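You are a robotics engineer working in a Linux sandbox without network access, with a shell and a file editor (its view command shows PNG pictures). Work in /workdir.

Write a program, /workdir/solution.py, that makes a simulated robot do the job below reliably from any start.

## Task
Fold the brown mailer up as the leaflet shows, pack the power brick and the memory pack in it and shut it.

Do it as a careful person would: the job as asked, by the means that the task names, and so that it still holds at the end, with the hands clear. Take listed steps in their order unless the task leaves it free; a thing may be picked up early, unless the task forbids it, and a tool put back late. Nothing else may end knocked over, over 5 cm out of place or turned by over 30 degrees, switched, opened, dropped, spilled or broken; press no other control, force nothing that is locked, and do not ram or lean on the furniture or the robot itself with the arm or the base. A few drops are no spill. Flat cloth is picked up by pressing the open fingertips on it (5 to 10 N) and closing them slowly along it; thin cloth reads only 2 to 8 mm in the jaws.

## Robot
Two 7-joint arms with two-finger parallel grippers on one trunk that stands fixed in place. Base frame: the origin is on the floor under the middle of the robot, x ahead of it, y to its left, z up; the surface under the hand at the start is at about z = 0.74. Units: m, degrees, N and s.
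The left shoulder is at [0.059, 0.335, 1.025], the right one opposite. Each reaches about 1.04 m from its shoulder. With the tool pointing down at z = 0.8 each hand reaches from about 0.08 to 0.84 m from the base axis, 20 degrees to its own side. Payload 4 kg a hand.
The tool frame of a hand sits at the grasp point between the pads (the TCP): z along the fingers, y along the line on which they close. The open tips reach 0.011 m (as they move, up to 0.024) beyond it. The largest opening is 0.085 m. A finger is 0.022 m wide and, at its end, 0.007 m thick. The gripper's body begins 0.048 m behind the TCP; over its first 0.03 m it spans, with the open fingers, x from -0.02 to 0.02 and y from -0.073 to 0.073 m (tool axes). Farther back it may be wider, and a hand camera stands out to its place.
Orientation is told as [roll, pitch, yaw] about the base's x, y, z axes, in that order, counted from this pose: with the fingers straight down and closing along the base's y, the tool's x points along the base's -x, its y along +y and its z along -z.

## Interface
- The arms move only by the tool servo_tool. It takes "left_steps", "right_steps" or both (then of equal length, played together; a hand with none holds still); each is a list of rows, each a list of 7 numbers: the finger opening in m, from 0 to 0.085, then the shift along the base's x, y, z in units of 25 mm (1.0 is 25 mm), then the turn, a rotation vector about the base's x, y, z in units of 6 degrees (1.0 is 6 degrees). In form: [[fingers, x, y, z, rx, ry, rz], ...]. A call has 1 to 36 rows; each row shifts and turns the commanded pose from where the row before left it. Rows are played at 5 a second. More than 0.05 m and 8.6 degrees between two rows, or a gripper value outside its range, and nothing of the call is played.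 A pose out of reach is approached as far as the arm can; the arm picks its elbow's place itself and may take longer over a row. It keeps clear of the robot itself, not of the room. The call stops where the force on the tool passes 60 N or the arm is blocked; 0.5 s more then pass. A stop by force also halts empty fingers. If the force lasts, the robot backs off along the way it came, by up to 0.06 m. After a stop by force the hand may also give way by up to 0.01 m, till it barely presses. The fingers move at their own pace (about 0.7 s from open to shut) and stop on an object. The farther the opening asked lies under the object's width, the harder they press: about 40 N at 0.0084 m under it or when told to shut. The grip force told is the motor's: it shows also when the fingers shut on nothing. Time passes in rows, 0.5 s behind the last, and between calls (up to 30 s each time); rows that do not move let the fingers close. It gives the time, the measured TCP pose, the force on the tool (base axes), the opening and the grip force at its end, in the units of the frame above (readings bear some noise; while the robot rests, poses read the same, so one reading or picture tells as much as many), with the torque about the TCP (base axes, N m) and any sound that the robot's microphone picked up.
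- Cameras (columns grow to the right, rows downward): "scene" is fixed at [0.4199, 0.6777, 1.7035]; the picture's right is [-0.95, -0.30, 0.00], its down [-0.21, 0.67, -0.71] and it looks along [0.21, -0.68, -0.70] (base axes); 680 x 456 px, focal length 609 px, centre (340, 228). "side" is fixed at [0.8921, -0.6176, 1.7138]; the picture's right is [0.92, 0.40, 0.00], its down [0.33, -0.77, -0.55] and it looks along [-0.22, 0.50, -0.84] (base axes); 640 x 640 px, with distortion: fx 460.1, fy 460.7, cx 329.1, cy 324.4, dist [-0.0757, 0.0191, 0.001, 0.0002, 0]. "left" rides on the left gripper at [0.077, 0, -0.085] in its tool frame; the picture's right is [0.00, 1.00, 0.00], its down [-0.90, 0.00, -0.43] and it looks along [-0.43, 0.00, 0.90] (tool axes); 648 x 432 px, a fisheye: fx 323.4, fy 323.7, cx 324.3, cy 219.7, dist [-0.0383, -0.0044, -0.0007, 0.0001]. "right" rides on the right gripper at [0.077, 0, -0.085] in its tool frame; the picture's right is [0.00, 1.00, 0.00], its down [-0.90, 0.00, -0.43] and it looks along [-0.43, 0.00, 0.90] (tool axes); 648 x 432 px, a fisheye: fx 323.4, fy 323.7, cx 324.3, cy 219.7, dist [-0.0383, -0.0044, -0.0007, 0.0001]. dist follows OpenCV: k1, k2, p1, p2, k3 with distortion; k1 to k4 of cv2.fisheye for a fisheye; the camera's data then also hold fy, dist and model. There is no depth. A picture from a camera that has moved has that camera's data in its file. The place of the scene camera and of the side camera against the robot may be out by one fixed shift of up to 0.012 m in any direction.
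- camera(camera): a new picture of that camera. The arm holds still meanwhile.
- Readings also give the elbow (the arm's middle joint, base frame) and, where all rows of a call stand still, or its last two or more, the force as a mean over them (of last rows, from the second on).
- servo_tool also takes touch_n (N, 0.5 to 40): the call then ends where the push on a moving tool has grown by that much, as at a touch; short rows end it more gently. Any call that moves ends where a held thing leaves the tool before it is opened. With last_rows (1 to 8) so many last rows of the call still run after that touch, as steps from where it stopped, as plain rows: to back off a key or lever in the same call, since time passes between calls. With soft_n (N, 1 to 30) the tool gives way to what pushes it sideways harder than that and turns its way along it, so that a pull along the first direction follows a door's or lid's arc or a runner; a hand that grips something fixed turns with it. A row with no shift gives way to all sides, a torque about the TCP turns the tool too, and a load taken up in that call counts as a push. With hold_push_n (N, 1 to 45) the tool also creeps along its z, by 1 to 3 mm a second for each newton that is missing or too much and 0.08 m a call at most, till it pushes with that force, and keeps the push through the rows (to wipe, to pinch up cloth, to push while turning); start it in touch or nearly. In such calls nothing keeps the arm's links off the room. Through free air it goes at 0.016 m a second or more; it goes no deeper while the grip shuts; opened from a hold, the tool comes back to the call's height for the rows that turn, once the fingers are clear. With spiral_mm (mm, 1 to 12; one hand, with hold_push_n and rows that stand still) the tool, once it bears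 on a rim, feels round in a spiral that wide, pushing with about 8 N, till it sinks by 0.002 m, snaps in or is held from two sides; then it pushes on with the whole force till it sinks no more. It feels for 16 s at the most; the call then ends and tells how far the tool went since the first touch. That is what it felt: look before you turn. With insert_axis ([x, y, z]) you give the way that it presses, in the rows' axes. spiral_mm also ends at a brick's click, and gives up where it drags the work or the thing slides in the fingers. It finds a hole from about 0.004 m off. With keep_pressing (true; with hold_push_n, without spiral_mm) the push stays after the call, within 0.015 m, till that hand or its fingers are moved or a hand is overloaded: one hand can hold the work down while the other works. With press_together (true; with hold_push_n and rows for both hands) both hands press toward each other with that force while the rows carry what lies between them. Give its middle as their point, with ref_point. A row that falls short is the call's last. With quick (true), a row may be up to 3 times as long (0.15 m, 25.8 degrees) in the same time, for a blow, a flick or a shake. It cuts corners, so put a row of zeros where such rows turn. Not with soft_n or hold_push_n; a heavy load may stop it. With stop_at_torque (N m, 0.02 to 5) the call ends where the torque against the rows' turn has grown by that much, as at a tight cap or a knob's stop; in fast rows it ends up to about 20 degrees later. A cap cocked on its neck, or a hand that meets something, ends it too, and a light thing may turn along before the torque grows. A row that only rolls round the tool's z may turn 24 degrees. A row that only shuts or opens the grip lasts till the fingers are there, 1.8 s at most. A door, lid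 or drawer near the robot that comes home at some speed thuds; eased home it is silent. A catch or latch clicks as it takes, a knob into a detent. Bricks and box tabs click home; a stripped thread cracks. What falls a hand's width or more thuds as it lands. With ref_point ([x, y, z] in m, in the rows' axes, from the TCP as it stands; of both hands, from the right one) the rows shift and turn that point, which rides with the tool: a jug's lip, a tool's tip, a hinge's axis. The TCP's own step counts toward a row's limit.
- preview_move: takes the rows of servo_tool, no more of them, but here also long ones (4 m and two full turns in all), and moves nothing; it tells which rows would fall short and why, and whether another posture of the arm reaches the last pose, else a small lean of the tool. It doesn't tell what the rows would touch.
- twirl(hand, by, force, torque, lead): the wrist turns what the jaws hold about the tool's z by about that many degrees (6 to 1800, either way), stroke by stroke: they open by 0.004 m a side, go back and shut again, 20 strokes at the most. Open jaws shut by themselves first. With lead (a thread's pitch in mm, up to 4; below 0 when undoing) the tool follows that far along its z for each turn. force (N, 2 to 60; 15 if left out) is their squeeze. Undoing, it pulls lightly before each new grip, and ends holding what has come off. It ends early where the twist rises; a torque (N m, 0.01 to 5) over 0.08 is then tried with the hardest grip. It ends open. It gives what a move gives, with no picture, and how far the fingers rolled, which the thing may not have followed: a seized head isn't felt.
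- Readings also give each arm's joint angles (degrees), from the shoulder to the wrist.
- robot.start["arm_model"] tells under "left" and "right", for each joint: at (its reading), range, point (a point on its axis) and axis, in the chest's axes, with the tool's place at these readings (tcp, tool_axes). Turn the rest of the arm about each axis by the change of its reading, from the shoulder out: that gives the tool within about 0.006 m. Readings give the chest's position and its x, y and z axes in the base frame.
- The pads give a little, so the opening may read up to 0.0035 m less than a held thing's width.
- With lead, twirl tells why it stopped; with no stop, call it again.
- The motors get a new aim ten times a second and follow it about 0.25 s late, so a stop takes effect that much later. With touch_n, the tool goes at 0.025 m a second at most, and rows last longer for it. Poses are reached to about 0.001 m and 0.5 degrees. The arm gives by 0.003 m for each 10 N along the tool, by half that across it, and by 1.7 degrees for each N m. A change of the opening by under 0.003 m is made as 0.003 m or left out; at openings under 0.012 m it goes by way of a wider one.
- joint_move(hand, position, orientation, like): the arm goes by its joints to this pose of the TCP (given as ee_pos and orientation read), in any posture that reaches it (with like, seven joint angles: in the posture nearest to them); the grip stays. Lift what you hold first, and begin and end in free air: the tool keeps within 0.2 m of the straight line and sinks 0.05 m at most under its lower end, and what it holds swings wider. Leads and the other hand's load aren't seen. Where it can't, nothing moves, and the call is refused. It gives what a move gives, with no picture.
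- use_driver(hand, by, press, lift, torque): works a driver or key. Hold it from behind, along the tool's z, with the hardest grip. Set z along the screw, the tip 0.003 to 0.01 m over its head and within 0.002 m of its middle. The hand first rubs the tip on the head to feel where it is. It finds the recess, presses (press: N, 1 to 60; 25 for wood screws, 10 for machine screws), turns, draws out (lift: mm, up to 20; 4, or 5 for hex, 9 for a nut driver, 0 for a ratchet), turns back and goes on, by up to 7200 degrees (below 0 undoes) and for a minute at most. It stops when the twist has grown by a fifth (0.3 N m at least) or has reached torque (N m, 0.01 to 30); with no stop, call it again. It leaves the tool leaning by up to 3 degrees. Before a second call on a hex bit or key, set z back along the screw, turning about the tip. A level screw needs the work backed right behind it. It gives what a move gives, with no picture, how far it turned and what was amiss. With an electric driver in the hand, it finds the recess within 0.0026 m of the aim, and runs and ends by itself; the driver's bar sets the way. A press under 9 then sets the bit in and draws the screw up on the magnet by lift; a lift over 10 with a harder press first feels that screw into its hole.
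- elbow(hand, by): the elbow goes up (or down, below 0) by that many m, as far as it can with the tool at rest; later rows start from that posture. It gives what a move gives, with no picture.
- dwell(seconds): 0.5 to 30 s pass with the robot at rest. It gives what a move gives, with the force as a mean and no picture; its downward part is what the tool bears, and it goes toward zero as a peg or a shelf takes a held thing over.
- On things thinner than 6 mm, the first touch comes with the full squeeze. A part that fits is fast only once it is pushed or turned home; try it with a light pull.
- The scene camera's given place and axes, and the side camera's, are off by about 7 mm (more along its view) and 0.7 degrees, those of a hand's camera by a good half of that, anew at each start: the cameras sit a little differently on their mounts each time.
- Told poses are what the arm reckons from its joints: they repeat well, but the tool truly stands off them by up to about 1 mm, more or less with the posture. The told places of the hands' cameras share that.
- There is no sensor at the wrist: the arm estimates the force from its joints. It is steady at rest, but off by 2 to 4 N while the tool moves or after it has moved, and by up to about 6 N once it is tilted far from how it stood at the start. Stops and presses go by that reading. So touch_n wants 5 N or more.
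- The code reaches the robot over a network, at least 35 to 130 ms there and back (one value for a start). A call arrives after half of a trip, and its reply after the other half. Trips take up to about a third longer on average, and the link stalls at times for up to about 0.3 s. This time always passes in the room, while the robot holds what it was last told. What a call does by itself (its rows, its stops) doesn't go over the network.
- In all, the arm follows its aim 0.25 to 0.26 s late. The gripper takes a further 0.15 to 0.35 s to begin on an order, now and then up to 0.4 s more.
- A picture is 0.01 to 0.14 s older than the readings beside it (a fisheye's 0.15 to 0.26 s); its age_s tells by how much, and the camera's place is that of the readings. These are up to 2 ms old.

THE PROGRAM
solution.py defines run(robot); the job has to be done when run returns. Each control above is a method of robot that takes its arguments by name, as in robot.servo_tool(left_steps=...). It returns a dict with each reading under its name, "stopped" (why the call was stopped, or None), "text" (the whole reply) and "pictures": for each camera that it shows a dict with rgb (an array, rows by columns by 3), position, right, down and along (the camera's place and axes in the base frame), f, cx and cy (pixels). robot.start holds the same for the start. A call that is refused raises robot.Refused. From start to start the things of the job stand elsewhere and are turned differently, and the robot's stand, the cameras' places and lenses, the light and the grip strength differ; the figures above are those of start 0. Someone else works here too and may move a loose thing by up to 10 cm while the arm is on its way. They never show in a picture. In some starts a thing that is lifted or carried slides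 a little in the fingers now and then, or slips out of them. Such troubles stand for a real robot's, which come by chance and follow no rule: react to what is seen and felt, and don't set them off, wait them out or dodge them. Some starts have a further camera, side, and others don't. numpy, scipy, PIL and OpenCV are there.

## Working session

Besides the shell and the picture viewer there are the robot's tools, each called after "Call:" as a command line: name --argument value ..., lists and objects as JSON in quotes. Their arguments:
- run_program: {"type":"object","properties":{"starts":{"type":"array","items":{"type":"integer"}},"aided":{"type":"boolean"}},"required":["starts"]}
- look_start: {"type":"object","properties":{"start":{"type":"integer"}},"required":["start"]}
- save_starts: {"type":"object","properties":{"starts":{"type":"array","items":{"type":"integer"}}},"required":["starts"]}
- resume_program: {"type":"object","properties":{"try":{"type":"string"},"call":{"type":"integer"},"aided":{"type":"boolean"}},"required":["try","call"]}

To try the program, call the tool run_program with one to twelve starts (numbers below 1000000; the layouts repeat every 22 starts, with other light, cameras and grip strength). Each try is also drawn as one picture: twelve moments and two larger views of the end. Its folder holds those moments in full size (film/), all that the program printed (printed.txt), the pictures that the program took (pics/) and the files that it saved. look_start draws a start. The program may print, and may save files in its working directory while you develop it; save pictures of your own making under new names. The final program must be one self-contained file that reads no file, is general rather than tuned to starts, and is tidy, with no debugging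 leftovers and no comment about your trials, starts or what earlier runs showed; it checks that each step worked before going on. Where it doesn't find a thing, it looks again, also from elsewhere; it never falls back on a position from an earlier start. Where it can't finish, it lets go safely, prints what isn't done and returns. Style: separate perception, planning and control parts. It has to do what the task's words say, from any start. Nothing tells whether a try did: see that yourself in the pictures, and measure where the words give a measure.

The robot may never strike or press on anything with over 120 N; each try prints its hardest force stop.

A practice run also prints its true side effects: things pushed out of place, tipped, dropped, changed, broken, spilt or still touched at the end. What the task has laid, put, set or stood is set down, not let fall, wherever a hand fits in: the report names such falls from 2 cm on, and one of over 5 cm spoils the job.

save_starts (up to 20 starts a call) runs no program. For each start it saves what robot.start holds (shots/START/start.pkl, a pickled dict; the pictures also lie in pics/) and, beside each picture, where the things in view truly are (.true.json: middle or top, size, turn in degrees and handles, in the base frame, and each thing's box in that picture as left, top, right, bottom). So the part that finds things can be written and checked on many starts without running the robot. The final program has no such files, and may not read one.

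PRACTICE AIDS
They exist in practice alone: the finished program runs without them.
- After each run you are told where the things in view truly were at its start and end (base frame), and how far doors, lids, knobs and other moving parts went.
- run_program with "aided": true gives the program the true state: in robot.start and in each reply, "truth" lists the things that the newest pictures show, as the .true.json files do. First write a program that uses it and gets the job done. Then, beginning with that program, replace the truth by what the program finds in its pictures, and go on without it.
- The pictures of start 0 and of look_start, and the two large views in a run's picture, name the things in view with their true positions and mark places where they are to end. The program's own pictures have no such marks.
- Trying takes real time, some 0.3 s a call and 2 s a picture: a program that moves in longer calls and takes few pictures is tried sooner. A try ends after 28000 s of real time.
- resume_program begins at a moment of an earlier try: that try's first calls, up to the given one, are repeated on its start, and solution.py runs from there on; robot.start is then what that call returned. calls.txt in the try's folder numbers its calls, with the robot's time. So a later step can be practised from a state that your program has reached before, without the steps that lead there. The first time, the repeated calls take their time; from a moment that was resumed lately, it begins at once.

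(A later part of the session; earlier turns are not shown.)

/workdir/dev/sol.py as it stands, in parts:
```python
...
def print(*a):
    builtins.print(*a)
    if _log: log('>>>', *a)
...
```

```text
truly, parts that move: brown mailer left wall top turns from 90 (shut) to 0 (open) degrees: 0 at the start, 0 to 98.7 on the way, 92.7 at the end; brown mailer left outer wall turns from 90 (shut) to 0 (open) degrees: 0 at the start, -0.1 to 90.4 on the way, 89.6 at the end; brown mailer left inner wall turns from 90 (shut) to 0 (open) degrees: 0 at the start, 0 to 107.7 on the way, 86.7 at the end; brown mailer left front ear turns from 90 (shut) to 0 (open) degrees: -0 at the start, -2.4 to 147.9 on the way, 89.5 at the end; brown mailer left back ear turns from 90 (shut) to 0 (open) degrees: 0 at the start, -3.9 to 156 on the way, 89.6 at the end; brown mailer right front ear turns from 90 (shut) to 0 (open) degrees: -0 at the start, -2.4 to 148.8 on the way, 89.5 at the end; brown mailer front wall turns from 90 (shut) to 0 (open) degrees: 0 at the start, 0 to 135.6 on the way, 89.3 at the end; brown mailer back wall turns from 90 (shut) to 0 (open) degrees: -0 at the start, -0 to 137.2 on the way, 91.1 at the end
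The mailer is folded, packed and shut.

start 147: the program ran to its end; ended at 1118 s after 455 calls; force stops 0; side effects: none; picture: runs/094_start147/film.png
truly, at the start (base frame, m): brown mailer middle [0.519, 0.091, 0.741], turned -60.0 degrees; power brick middle [0.772, 0.35, 0.752], turned -64.0 degrees; brown mailer inside top [0.522, 0.093, 0.743], turned -60.0 degrees; memory pack middle [0.74, -0.161, 0.749], turned 113.0 degrees; brown mailer right front ear middle [0.501, -0.067, 0.741], turned to -0.0 degrees (shut 90.0, open 0.0); brown mailer right inner wall middle [0.624, -0.093, 0.741], turned to 0.0 degrees (shut 90.0, open 0.0); brown mailer right wall top middle [0.606, -0.061, 0.741], turned to 0.0 degrees (shut 90.0, open 0.0); brown mailer right outer wall middle [0.587, -0.029, 0.741], turned to 0.0 degrees (shut 90.0, open 0.0); brown mailer front wall middle [0.436, 0.043, 0.741], turned to 0.0 degrees (shut 90.0, open 0.0); brown mailer right back ear middle [0.664, 0.027, 0.741], turned to 0.0 degrees (shut 90.0, open 0.0); brown mailer back wall middle [0.602, 0.138, 0.741], turned to -0.0 degrees (shut 90.0, open 0.0); brown mailer right lid wing middle [0.742, 0.083, 0.741], turned to 0.0 degrees (shut 90.0, open 0.0); brown mailer left front ear middle [0.374, 0.154, 0.741], turned to -0.0 degrees (shut 90.0, open 0.0); brown mailer left outer wall middle [0.45, 0.21, 0.741], turned to 0.0 degrees (shut 90.0, open 0.0)
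truly, at the end (base frame, m): brown mailer middle [0.557, 0.036, 0.741], turned -90.0 degrees; power brick middle [0.562, 0.051, 0.755], turned 1.0 degrees; brown mailer inside top [0.561, 0.036, 0.743], turned -90.0 degrees; brown mailer right wall top middle [0.557, -0.064, 0.809], turned to 90.8 degrees (shut 90.0, open 0.0); brown mailer left wall top middle [0.557, 0.136, 0.809], turned to 92.5 degrees (shut 90.0, open 0.0); brown mailer right front ear middle [0.523, -0.064, 0.775], turned to 89.5 degrees (shut 90.0, open 0.0); brown mailer left front ear middle [0.523, 0.136, 0.775], turned to 89.5 degrees (shut 90.0, open 0.0); brown mailer right outer wall middle [0.557, -0.067, 0.776], turned to 89.6 degrees (shut 90.0, open 0.0); brown mailer right lid wing middle [0.558, -0.056, 0.782], turned to 89.9 degrees (shut 90.0, open 0.0); brown mailer left outer wall middle [0.557, 0.14, 0.776], turned to 89.6 degrees (shut 90.0, open 0.0); brown mailer left lid wing middle [0.558, 0.128, 0.782], turned to 91.1 degrees (shut 90.0, open 0.0); brown mailer right inner wall middle [0.557, -0.06, 0.776], turned to 88.6 degrees (shut 90.0, open 0.0); brown mailer left inner wall middle [0.557, 0.132, 0.776], turned to 86.8 degrees (shut 90.0, open 0.0); brown mailer lid middle [0.557, 0.036, 0.807], turned to 91.0 degrees (shut 90.0, open 0.0); brown mailer front wall middle [0.495, 0.036, 0.775], turned to 89.2 degrees (shut 90.0, open 0.0); brown mailer tuck flap middle [0.498, 0.036, 0.774], turned to 88.6 degrees (shut 90.0, open 0.0)
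truly, parts that move: brown mailer right front ear turns from 90 (shut) to 0 (open) degrees: -0 at the start, -1.7 to 147.2 on the way, 89.5 at the end; brown mailer right inner wall turns from 90 (shut) to 0 (open) degrees: 0 at the start, 0 to 110 on the way, 88.6 at the end; brown mailer right wall top turns from 90 (shut) to 0 (open) degrees: 0 at the start, 0 to 98 on the way, 90.8 at the end; brown mailer right outer wall turns from 90 (shut) to 0 (open) degrees: 0 at the start, 0 to 93.1 on the way, 89.6 at the end; brown mailer front wall turns from 90 (shut) to 0 (open) degrees: 0 at the start, 0 to 135.2 on the way, 89.2 at the end; brown mailer right back ear turns from 90 (shut) to 0 (open) degrees: 0 at the start, -1.1 to 148.6 on the way, 89.6 at the end; brown mailer back wall turns from 90 (shut) to 0 (open) degrees: -0 at the start, -0 to 136.9 on the way, 91.1 at the end; brown mailer right lid wing turns from 90 (shut) to 0 (open) degrees: 0 at the start, 0 to 155 on the way, 89.9 at the end
Trying again: the right hand does not hold what it should
The mailer is folded, packed and shut.
```

```bash
cd /workdir && ls -la && wc -l solution.py && diff -q solution.py runs/094_start145/solution.py; ls runs/094_start145 runs/094_start145/pics | head -80; cat runs/094_start145/printed.txt | head -60
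```

```text
total 156
drwxr-xr-x  14 agent agent   4096 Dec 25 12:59 .
drwxr-xr-x  22 root  root    4096 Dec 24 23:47 ..
drwxr-xr-x   3 agent agent   4096 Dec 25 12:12 dev
drwxr-xr-x   2 agent agent   4096 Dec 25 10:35 parts
drwxr-xr-x   2 agent agent   4096 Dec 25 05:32 parts_bak_054
drwxr-xr-x   2 agent agent   4096 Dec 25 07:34 parts_bak_068
drwxr-xr-x   2 agent agent   4096 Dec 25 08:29 parts_bak_070
drwxr-xr-x   2 agent agent   4096 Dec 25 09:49 parts_bak_078
drwxr-xr-x   2 agent agent   4096 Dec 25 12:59 parts_bak_088
drwxr-xr-x   2 agent agent   4096 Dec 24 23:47 pics
drwxr-xr-x 191 agent agent   4096 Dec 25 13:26 runs
drwxr-xr-x  42 agent agent   4096 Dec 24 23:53 shots
-rw-r--r--   1 agent agent 100988 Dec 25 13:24 solution.py
drwxr-xr-x   3 agent agent   4096 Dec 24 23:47 start0
drwxr-xr-x   2 agent agent   4096 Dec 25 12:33 view
2226 solution.py
runs/094_start145:
calls.txt
film
film.png
pics
printed.txt
solution.py

runs/094_start145/pics:
000_left.json
000_left.png
000_right.json
000_right.png
000_scene.json
000_scene.png
000_side.json
000_side.png
005_left.json
005_left.png
006_right.json
006_right.png
008_left.json
008_left.png
011_right.json
011_right.png
016_left.json
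016_left.png
018_left.json
018_left.png
022_left.json
022_left.png
028_right.json
028_right.png
030_right.json
030_right.png
034_right.json
034_right.png
040_left.json
040_left.png
056_left.json
056_left.png
057_right.json
057_right.png
066_left.json
066_left.png
067_right.json
067_right.png
075_right.json
075_right.png
089_left.json
089_left.png
090_right.json
090_right.png
104_left.json
104_left.png
105_right.json
105_right.png
133_left.json
133_left.png
134_right.json
134_right.png
146_left.json
146_left.png
147_right.json
147_right.png
154_right.json
154_right.png
171_left.json
171_left.png
172_right.json
172_right.png
178_left.json
178_left.png
195_left.json
195_left.png
196_right.json
196_right.png
222_left.json
222_left.png
223_right.json
The mailer is folded, packed and shut.
```

View /workdir/runs/094_start145/film.png

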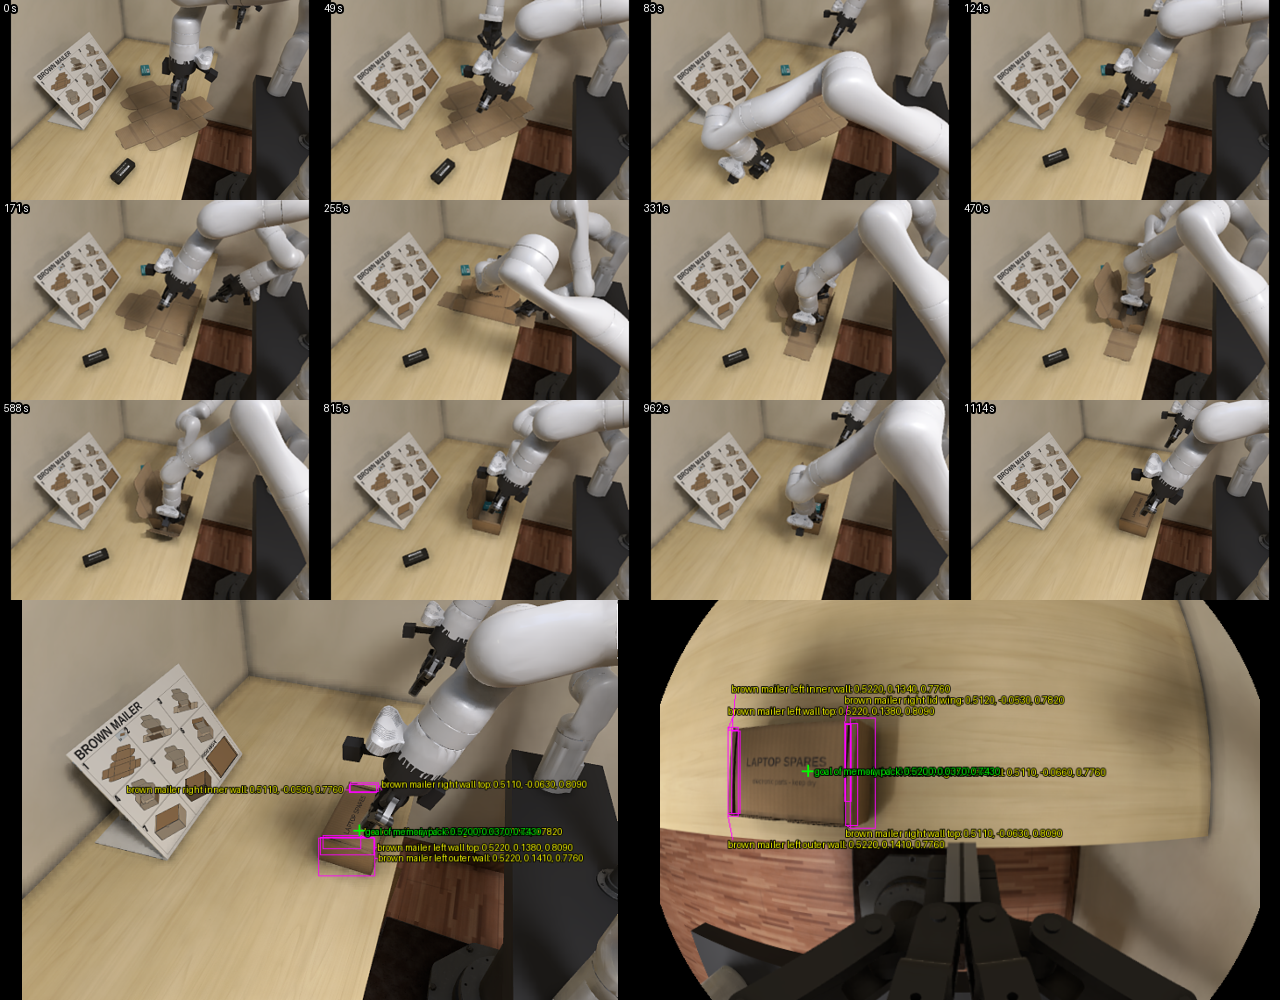

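View /workdir/runs/094_start139/film.png

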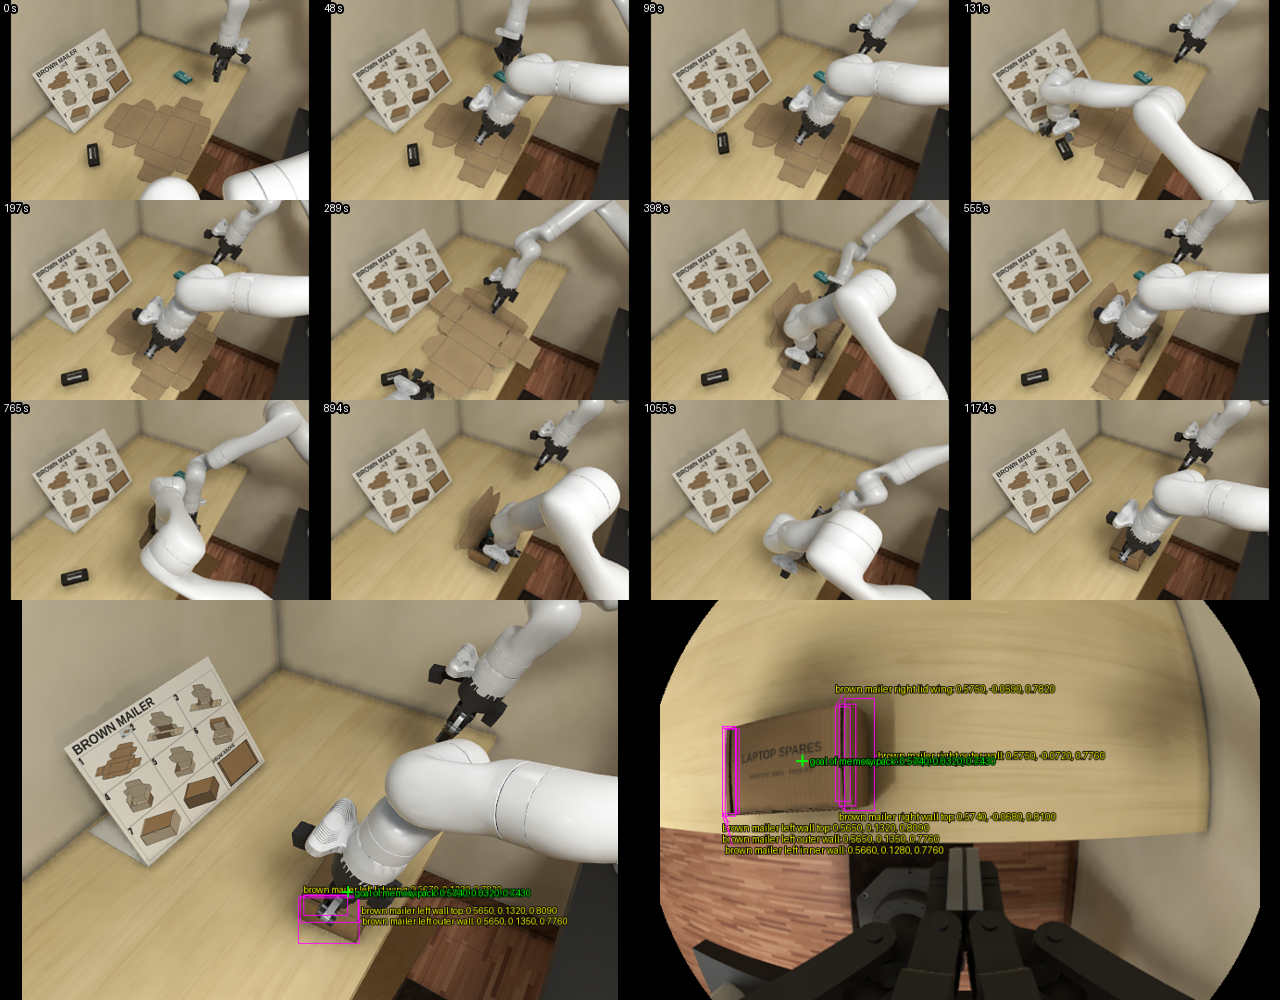

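```bash
cd /workdir && for s in 136 137 138 139 140 141 142 143 144 145 146 147; do echo "== $s: $(cat runs/094_start$s/printed.txt | tr '\n' '|')"; ls runs/094_start$s/pics/*.png | xargs -n1 basename | tail -16 | tr '\n' ' '; echo; done
```

```text
== 136: The mailer is folded, packed and shut.|
399_left.png 405_left.png 414_left.png 415_right.png 420_right.png 431_left.png 432_right.png 437_left.png 448_left.png 449_right.png 454_right.png 468_left.png 469_right.png 474_right.png 487_left.png 488_right.png 
== 137: Trying again: the left hand does not hold what it should|The mailer is folded, packed and shut.|
392_left.png 399_left.png 408_left.png 409_right.png 414_right.png 425_left.png 426_right.png 431_left.png 442_left.png 443_right.png 448_right.png 462_left.png 463_right.png 468_right.png 483_left.png 484_right.png 
== 138: The mailer is folded, packed and shut.|
397_left.png 403_left.png 413_left.png 414_right.png 419_right.png 429_left.png 430_right.png 436_left.png 446_left.png 447_right.png 452_right.png 466_left.png 467_right.png 473_right.png 488_left.png 489_right.png 
== 139: Trying again: the left hand does not hold what it should|The mailer is folded, packed and shut.|
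432_right.png 438_left.png 448_left.png 449_right.png 454_right.png 468_left.png 469_right.png 474_right.png 489_left.png 490_right.png 495_right.png 507_left.png 508_right.png 514_right.png 526_left.png 527_right.png 
== 140: The mailer is folded, packed and shut.|
392_left.png 399_left.png 408_left.png 409_right.png 415_right.png 425_left.png 426_right.png 432_left.png 442_left.png 443_right.png 448_right.png 462_left.png 463_right.png 469_right.png 484_left.png 485_right.png 
== 141: The mailer is folded, packed and shut.|
382_left.png 388_left.png 398_left.png 399_right.png 404_right.png 415_left.png 416_right.png 421_left.png 431_left.png 432_right.png 438_right.png 451_left.png 452_right.png 459_right.png 473_left.png 474_right.png 
== 142: The mailer is folded, packed and shut.|
420_left.png 426_left.png 436_left.png 437_right.png 442_right.png 452_left.png 453_right.png 459_left.png 469_left.png 470_right.png 475_right.png 489_left.png 490_right.png 496_right.png 511_left.png 512_right.png 
== 143: The mailer is folded, packed and shut.|
384_left.png 391_left.png 400_left.png 401_right.png 407_right.png 418_left.png 419_right.png 424_left.png 435_left.png 436_right.png 441_right.png 455_left.png 456_right.png 461_right.png 474_left.png 475_right.png 
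== 144: The mailer is folded, packed and shut.|
394_left.png 400_left.png 410_left.png 411_right.png 416_right.png 426_left.png 427_right.png 433_left.png 443_left.png 444_right.png 449_right.png 463_left.png 464_right.png 470_right.png 485_left.png 486_right.png 
== 145: The mailer is folded, packed and shut.|
393_right.png 398_right.png 409_left.png 410_right.png 415_left.png 425_left.png 426_right.png 432_right.png 445_left.png 446_right.png 452_right.png 466_left.png 467_right.png 474_right.png 487_left.png 488_right.png 
== 146: The mailer is folded, packed and shut.|
386_left.png 392_left.png 402_left.png 403_right.png 408_right.png 418_left.png 419_right.png 425_left.png 435_left.png 436_right.png 441_right.png 455_left.png 456_right.png 461_right.png 476_left.png 477_right.png 
== 147: Trying again: the right hand does not hold what it should|The mailer is folded, packed and shut.|
417_left.png 423_left.png 432_left.png 433_right.png 438_right.png 449_left.png 450_right.png 455_left.png 466_left.png 467_right.png 472_right.png 486_left.png 487_right.png 492_right.png 507_left.png 508_right.png 
```

```bash
cd /workdir && python - <<'E'
import glob, os
from PIL import Image, ImageDraw
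S=list(range(136,148))
W,H=324,216
sheet=Image.new('RGB',(W*4,H*6))
for i,s in enumerate(S):
    ps=sorted(glob.glob(f'runs/094_start{s}/pics/*.png'))
    left=[p for p in ps if p.endswith('left.png')]
    # the fifth-last left picture is taken after packing
    print(s,[os.path.basename(p) for p in left[-8:]])
    for j,p in enumerate((left[-5],left[-1])):
        im=Image.open(p).convert('RGB').crop((108,40,540,328)).resize((W,H))
        ImageDraw.Draw(im).text((4,4),f'{s} {os.path.basename(p)}',fill=(255,255,0))
        sheet.paste(im,((i%2*2+j)*W,(i//2)*H))
sheet.save('view/final094.png')
E
```

```text
136 ['399_left.png', '405_left.png', '414_left.png', '431_left.png', '437_left.png', '448_left.png', '468_left.png', '487_left.png']
137 ['392_left.png', '399_left.png', '408_left.png', '425_left.png', '431_left.png', '442_left.png', '462_left.png', '483_left.png']
138 ['397_left.png', '403_left.png', '413_left.png', '429_left.png', '436_left.png', '446_left.png', '466_left.png', '488_left.png']
139 ['414_left.png', '431_left.png', '438_left.png', '448_left.png', '468_left.png', '489_left.png', '507_left.png', '526_left.png']
140 ['392_left.png', '399_left.png', '408_left.png', '425_left.png', '432_left.png', '442_left.png', '462_left.png', '484_left.png']
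141 ['382_left.png', '388_left.png', '398_left.png', '415_left.png', '421_left.png', '431_left.png', '451_left.png', '473_left.png']
142 ['420_left.png', '426_left.png', '436_left.png', '452_left.png', '459_left.png', '469_left.png', '489_left.png', '511_left.png']
143 ['384_left.png', '391_left.png', '400_left.png', '418_left.png', '424_left.png', '435_left.png', '455_left.png', '474_left.png']
144 ['394_left.png', '400_left.png', '410_left.png', '426_left.png', '433_left.png', '443_left.png', '463_left.png', '485_left.png']
145 ['382_left.png', '392_left.png', '409_left.png', '415_left.png', '425_left.png', '445_left.png', '466_left.png', '487_left.png']
146 ['386_left.png', '392_left.png', '402_left.png', '418_left.png', '425_left.png', '435_left.png', '455_left.png', '476_left.png']
147 ['417_left.png', '423_left.png', '432_left.png', '449_left.png', '455_left.png', '466_left.png', '486_left.png', '507_left.png']
```

View /workdir/view/final094.png

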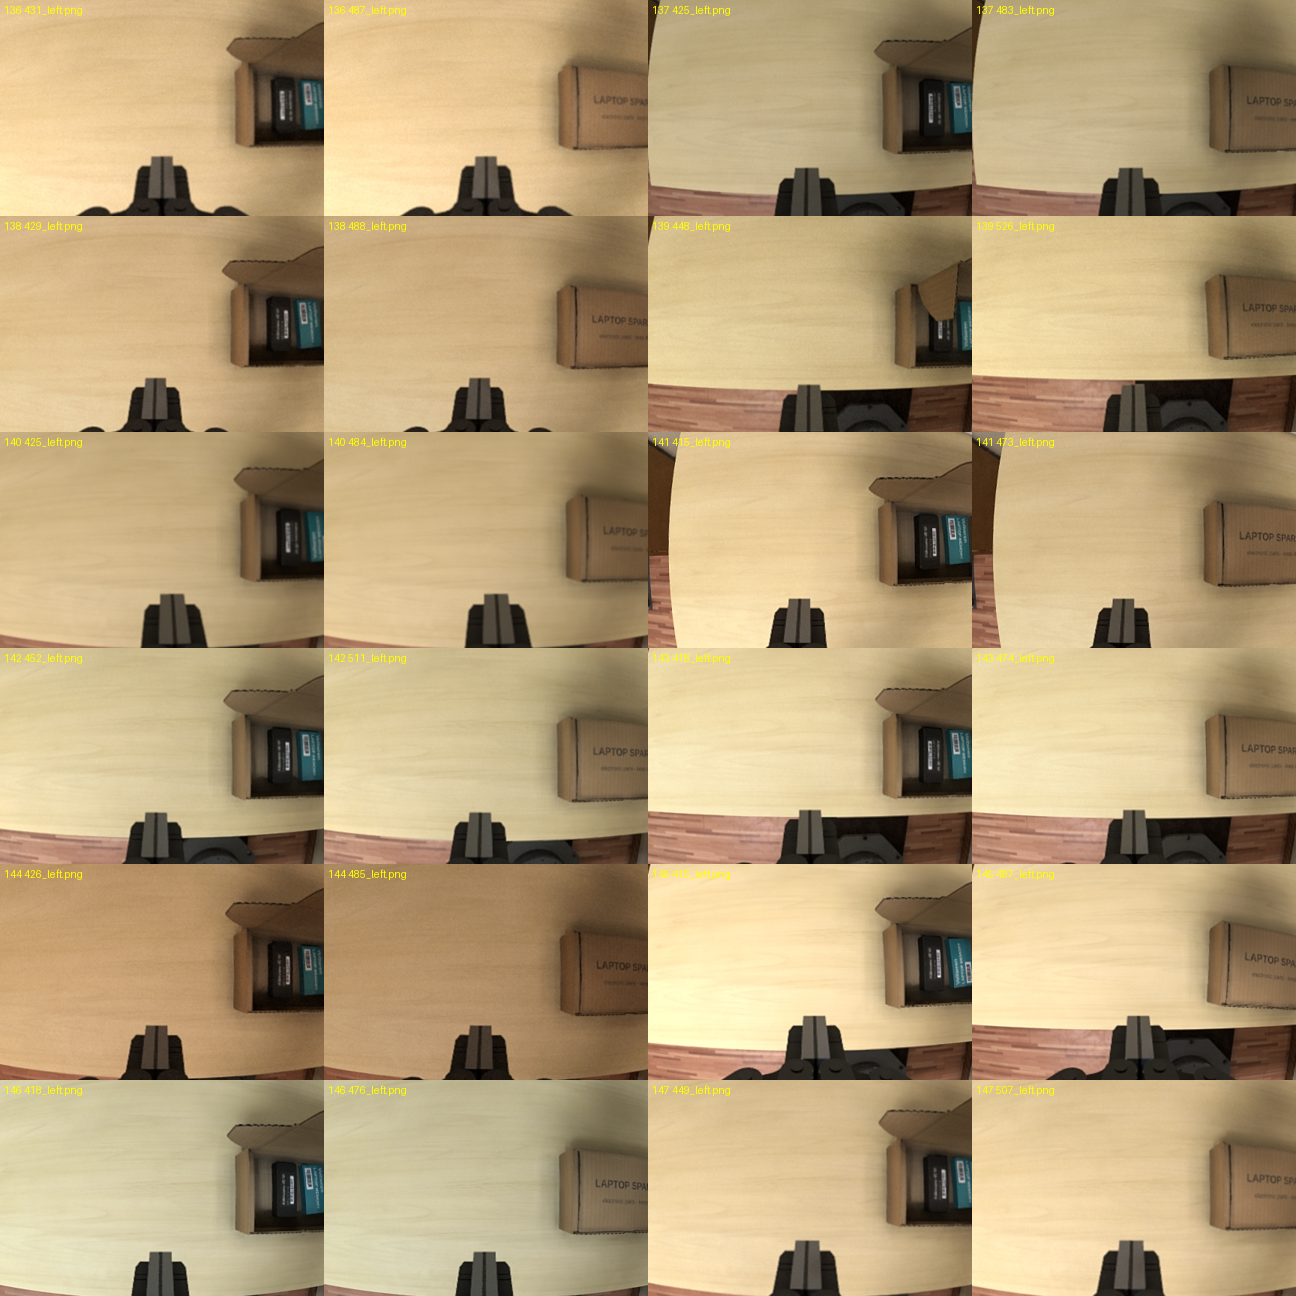

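```bash
cd /workdir && python - <<'E'
import glob, os
from PIL import Image, ImageDraw
W,H=324,216
rows=[]
for s in (139,145,136):
    ps=sorted(glob.glob(f'runs/094_start{s}/pics/*.png'))
    rows.append((s,ps[-12:]))
sheet=Image.new('RGB',(W*4,H*9))
for r,(s,ps) in enumerate(rows):
    for j,p in enumerate(ps):
        im=Image.open(p).convert('RGB')
        im=im.crop((324,60,648,276)) if p.endswith('left.png') else im.crop((30,40,462,328)).resize((W,H))
        ImageDraw.Draw(im).text((4,4),f'{s} {os.path.basename(p)}',fill=(255,0,0))
        sheet.paste(im,((j%4)*W,(r*3+j//4)*H))
sheet.save('view/lid094.png')
E
grep -n "def \(shut\|close\|tuck\|lid\)\w*" solution.py; tail -85 runs/094_start139/calls.txt | cut -c1-170
```

```text
2208:    def shut(self):
389 945.5 s servo_tool
390 953.0 s servo_tool
391 957.6 s dwell
392 961.3 s servo_tool
393 962.6 s servo_tool
394 964.2 s servo_tool
395 965.4 s servo_tool
396 969.5 s servo_tool
397 975.1 s servo_tool
398 975.2 s camera
399 975.2 s camera
400 982.4 s servo_tool
401 984.1 s servo_tool
402 985.5 s servo_tool
403 986.7 s servo_tool
404 986.7 s camera
405 995.3 s servo_tool
406 997.2 s servo_tool
407 998.6 s servo_tool
408 1006.0 s servo_tool
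409 1009.6 s dwell
410 1012.3 s servo_tool
411 1013.1 s servo_tool
412 1014.5 s servo_tool
413 1015.6 s servo_tool
414 1020.8 s servo_tool
415 1028.6 s servo_tool
416 1030.2 s servo_tool
417 1030.2 s camera
418 1030.3 s camera
419 1037.6 s servo_tool
420 1039.4 s servo_tool
421 1041.0 s servo_tool
422 1042.1 s servo_tool
423 1042.2 s camera
424 1047.4 s servo_tool
425 1055.2 s servo_tool
426 1056.3 s servo_tool
427 1057.9 s servo_tool
428 1059.5 s servo_tool
429 1064.0 s dwell
430 1065.9 s servo_tool
431 1067.1 s servo_tool
432 1068.2 s servo_tool
433 1069.6 s servo_tool
434 1070.8 s servo_tool
435 1075.9 s servo_tool
436 1081.5 s servo_tool
437 1081.6 s camera
438 1081.7 s camera
439 1088.6 s servo_tool
440 1090.4 s servo_tool
441 1091.9 s servo_tool
442 1093.1 s servo_tool
443 1093.2 s camera
444 1098.6 s servo_tool
445 1103.8 s servo_tool
446 1105.4 s servo_tool
447 1106.9 s servo_tool
448 1111.5 s dwell
449 1113.5 s servo_tool
450 1114.8 s servo_tool
451 1116.0 s servo_tool
452 1120.9 s servo_tool
453 1126.7 s servo_tool
454 1126.8 s camera
455 1126.8 s camera
456 1130.6 s joint_move
457 1135.2 s servo_tool
458 1136.9 s servo_tool
459 1138.5 s servo_tool
460 1139.6 s servo_tool
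461 1139.7 s camera
462 1145.1 s servo_tool
463 1151.3 s servo_tool
464 1152.9 s servo_tool
465 1154.5 s servo_tool
466 1159.0 s dwell
467 1161.0 s servo_tool
468 1162.3 s servo_tool
469 1163.5 s servo_tool
470 1168.5 s servo_tool
471 1174.2 s servo_tool
472 1174.3 s camera
473 1174.4 s camera
```

View /workdir/view/lid094.png

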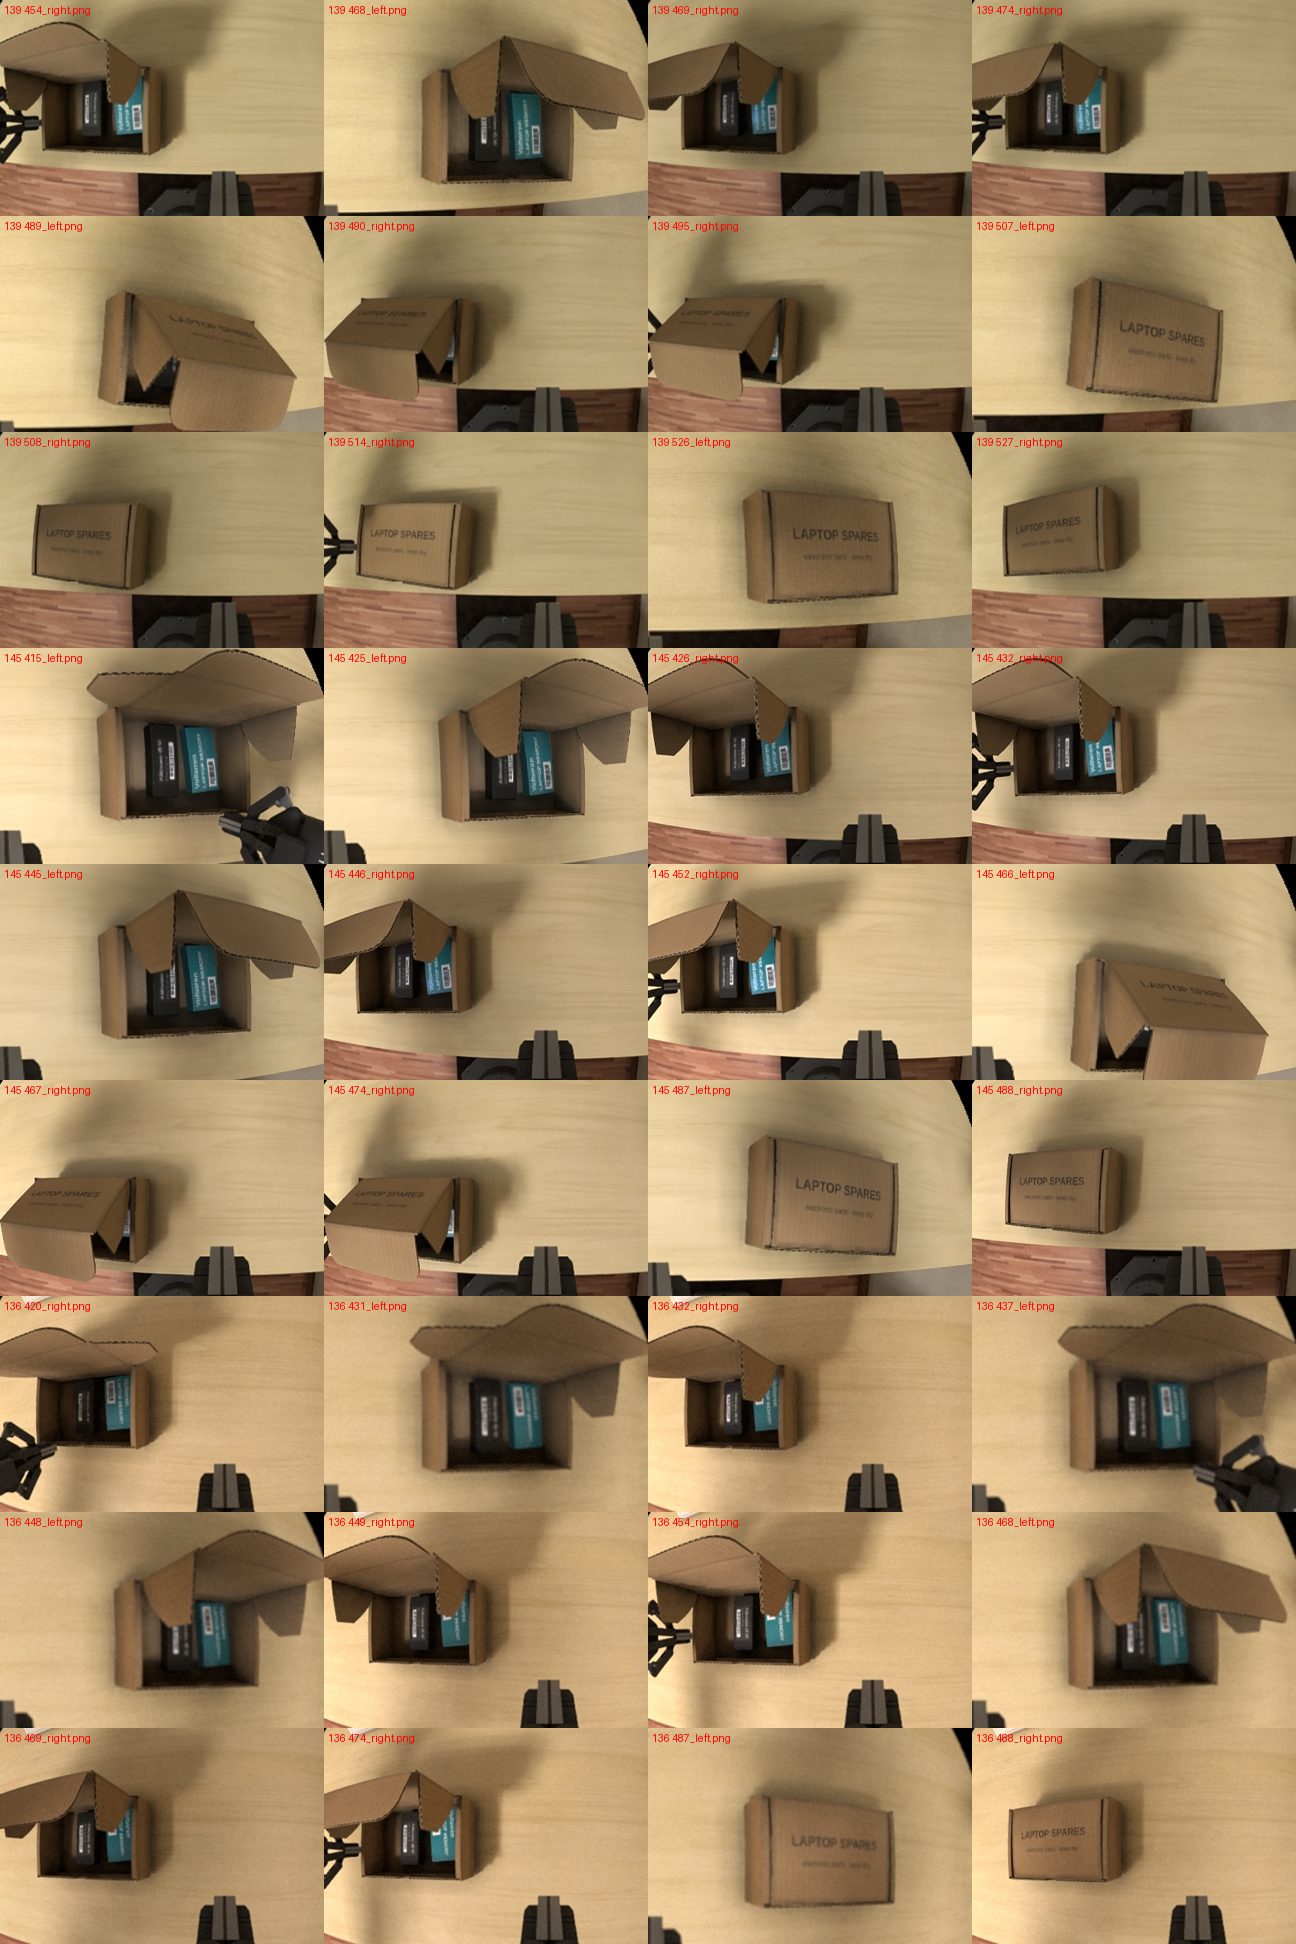

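```bash
cd /workdir && ls -la parts && wc -l parts/* && sed -n 2040,2226p solution.py
```

```text
total 120
drwxr-xr-x  2 agent agent  4096 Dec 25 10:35 .
drwxr-xr-x 14 agent agent  4096 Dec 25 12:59 ..
-rw-r--r--  1 agent agent 12553 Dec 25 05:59 0_geometry.py
-rw-r--r--  1 agent agent 25023 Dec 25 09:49 1_perception.py
-rw-r--r--  1 agent agent 32473 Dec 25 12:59 2_planning.py
-rw-r--r--  1 agent agent  7710 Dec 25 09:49 3_items.py
-rw-r--r--  1 agent agent  8787 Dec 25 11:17 4_control.py
-rw-r--r--  1 agent agent 14442 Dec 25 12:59 5_job.py
   332 parts/0_geometry.py
   497 parts/1_perception.py
   718 parts/2_planning.py
   170 parts/3_items.py
   184 parts/4_control.py
   325 parts/5_job.py
  2226 total
    def check_mailer(self, _, mailer, views):
        if not self.eyes.unmoved(views, mailer):
            raise Trouble("the mailer has moved")
        return mailer

    def check_item(self, look, item, views):
        if look.held:
            slid = self.eyes.slide_in_hand(views[0], item, self.arms.measured(look.hand))
            if abs(slid) > 25:
                raise Trouble(f"the {item.name} is held too far from its middle")
            return item._replace(slid=slid)
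        seen = self.eyes.find_item(views, item, self.mailer)
        if (seen is None or not seen.frame.near(item.frame, 30, 25)
                or hand_for(seen) != hand_for(item)):
            raise Trouble(f"the {item.name} has moved")
        return seen

    def work_on_mailer(self, plan, expected=None, goal=None):
        self.carry_out(plan, self.mailer, self.check_mailer)
        self.mailer = self.mailer.at(goal or self.mailer.frame)
        self.look(expected)

    def work_on_item(self, item, plans):
        """Carry out the first of the plans that is feasible; tell if there was one."""
        plan = next((plan for plan in plans if self.feasible(plan(item), item)), None)
        if plan:
            self.carry_out(plan, item, self.check_item)
            self.look()
            self.find(item)
        return plan is not None

    def bring(self, goal, distance=25, turn=10):
        for _ in range(TRIES):
            if self.mailer.frame.near(goal, distance, turn):
                return
            self.work_on_mailer(partial(plan_carry, goal=goal), goal=goal)
        if not self.mailer.frame.near(goal, 2 * distance, 2 * turn):
            raise Trouble("the mailer could not be brought into place")

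    def fold(self, plan, place, expected, least):
        """Repeat a fold until each panel in `least` stands at that angle or more."""
        for tries in range(TRIES + 1):
            if all(self.mailer.angle(panel) >= angle for panel, angle in least.items()):
                return
            if tries < TRIES:
                place()
                self.work_on_mailer(plan, expected)
        raise Trouble(f"the {' and the '.join(least)} did not stay folded")

    # ---- the stages

    def lay_aside(self, item, ground):
        others = [other.corners() for other in self.others(item)]
        place = parking_place(item, FreeRoom(ground + others), self.table)
        plans = [partial(plan_parking, place=place, heading=heading, lean=lean, flip=flip)
                 for lean in (0, 18, -18, 32, -32) for heading in (0, 180) for flip in (0, 180)]
        plans += [partial(plan_drawing_near, lean=lean) for lean in (30, 42, 54)]
        if not self.work_on_item(item, plans):
            raise Trouble(f"the {item.name} is out of reach")

    def slide_blank(self):
        goal, strokes = overhang_frame(self.table), []
        for _ in range(2 * PICKS):
            arrived = overhangs(self.mailer.frame, self.table)
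            if arrived or not strokes or not self.mailer.frame.near(strokes[0][1][0], 12, 4):
                strokes = [] if arrived else plan_slide(self.mailer.frame, goal, self.table)
            passed = [frame for _, frames in strokes for frame in frames]
            ground = folding_ground(passed, self.table)
            room = FreeRoom(ground)
            in_the_way = [item for item in self.items.values() if room.around(item) < 20]
            if in_the_way:
                self.lay_aside(in_the_way[0], ground)
            elif arrived:
                return
            else:
                nooks, frames = strokes.pop(0)
                self.work_on_mailer(partial(plan_stroke, nooks=nooks, frames=frames[1:]),
                                    goal=frames[-1])
                for name, item in self.items.items():
                    seen = self.eyes.find_item(self.last_views, item, self.mailer)
                    self.items[name] = seen or item
        raise Trouble("the blank did not get to the table's edge")

    def raise_front(self):
        def place():
            if self.mailer.angle("front") <= HALF_RAISED:
                self.slide_blank()

        self.fold(plan_front_wall, place, {"front": 79}, {"front": 68})

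    def raise_back(self):
        self.fold(plan_back_wall, partial(self.bring, sideways_frame(self.table), 20, 6),
                  {"back": 72}, {"back": 58})

    def bring_to_work(self):
        self.bring(work_frame(self.table))

    def bring_to_packing(self):
        """A lid that is part way down leaves no room to take hold of the front wall."""
        if self.mailer.angle("lid") < 25:
            self.bring(packing_frame(self.table), 30)

    def fold_ears(self):
        for hand in HANDS[::-1]:
            ears = [f"{hand} {wall} ear" for wall in WALLS]
            self.fold(partial(plan_ears, hand=hand), self.bring_to_work,
                      dict.fromkeys(ears, 86), dict.fromkeys(ears, EAR_SQUARE))

    def roll_side_walls(self):
        for hand in HANDS[::-1]:
            self.fold(partial(plan_outer_wall, hand=hand), self.bring_to_work,
                      {f"{hand} outer": 45, "front": 78}, {f"{hand} outer": 30})
        for hand in HANDS[::-1]:
            self.roll_side_wall(hand)

    def roll_side_wall(self, hand):
        """A wall is home if it stands and both tabs have clicked, or if it keeps looking so."""
        wall = {f"{hand} outer": 90, f"{hand} top": 92, f"{hand} inner": 87}
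        clicks, looks_home = self.arms.clicks, 0
        for _ in range(2 * TRIES):
            self.bring_to_work()
            self.work_on_mailer(partial(plan_inner_wall, hand=hand),
                                {**wall, "front": 90, "back": 90})
            off = max(abs(self.mailer.angle(panel) - angle) for panel, angle in wall.items())
            stands = self.mailer.angle(f"{hand} outer") > 80
            looks_home = looks_home + 1 if stands and off < 28 else 0
            if stands and self.arms.clicks >= clicks + 2 or looks_home == TRIES:
                self.mailer = self.mailer.folded(wall)
                return
        raise Trouble(f"the {hand} side wall did not stay folded")

    def make_room(self, item):
        """Move the box away from an item that lies too close to it, and lay the item aside."""
        frame, gap = self.mailer.frame, self.mailer.frame.y - item.frame.y
        if abs(gap) < 230:
            self.bring(Frame(frame.x, frame.y + np.sign(gap) * min(200, 280 - abs(gap)), frame.yaw))
        self.lay_aside(self.find(item), packing_ground(self.table))

    def put_in(self, item, x):
        """An item that is lost on the way is taken up again; one that lies askew is laid anew."""
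        seen_inside = 0
        for _ in range(PICKS):
            self.bring_to_packing()
            item = self.find(item)
            inside = in_box(item, self.mailer)
            seen_inside += inside
            if stowed(item, self.mailer) or seen_inside > TRIES:
                return item
            plans = [partial(plan_packing, mailer=self.mailer, x=x, heading=heading, lean=lean)
                     for lean in (18, 28) for heading in (0, 180)]
            if not self.work_on_item(item, plans) and not inside:
                self.make_room(item)
        raise Trouble(f"the {item.name} did not get into the box")

    def pack(self):
        self.bring(packing_frame(self.table), 18)
        memory = self.put_in(MEMORY, 16)
        for _ in range(TRIES):
            if self.mailer.frame.local(memory.corners())[:, 0].min() < 16:
                self.work_on_mailer(partial(plan_nudge, memory, x=49))
                memory = self.find(memory)
        self.put_in(BRICK, -16)

    def fold_wings(self):
        for hand in HANDS[::-1]:
            self.fold(partial(plan_wing, hand=hand), self.bring_to_packing,
                      {f"{hand} wing": 91}, {f"{hand} wing": 84})

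    def shut(self):
        self.fold(plan_flap, self.bring_to_packing, {"flap": 62}, {"flap": 45})
        self.fold(plan_lid, self.bring_to_packing, {"lid": 90, "flap": 90}, {"lid": 86, "flap": 72})


def run(robot):
    """Do the stages in order; whatever stops one, the hands let go and move clear."""
    job = Job(robot)
    stages = job.stages()
    for index, (_, stage) in enumerate(stages):
        try:
            stage()
        except Exception as trouble:
            print(f"Stopped: {trouble}. Not done: {', '.join(name for name, _ in stages[index:])}.")
            with suppress(Trouble, robot.Refused):
                job.arms.withdraw()
                job.rest()
            return
    print("The mailer is folded, packed and shut.")
```

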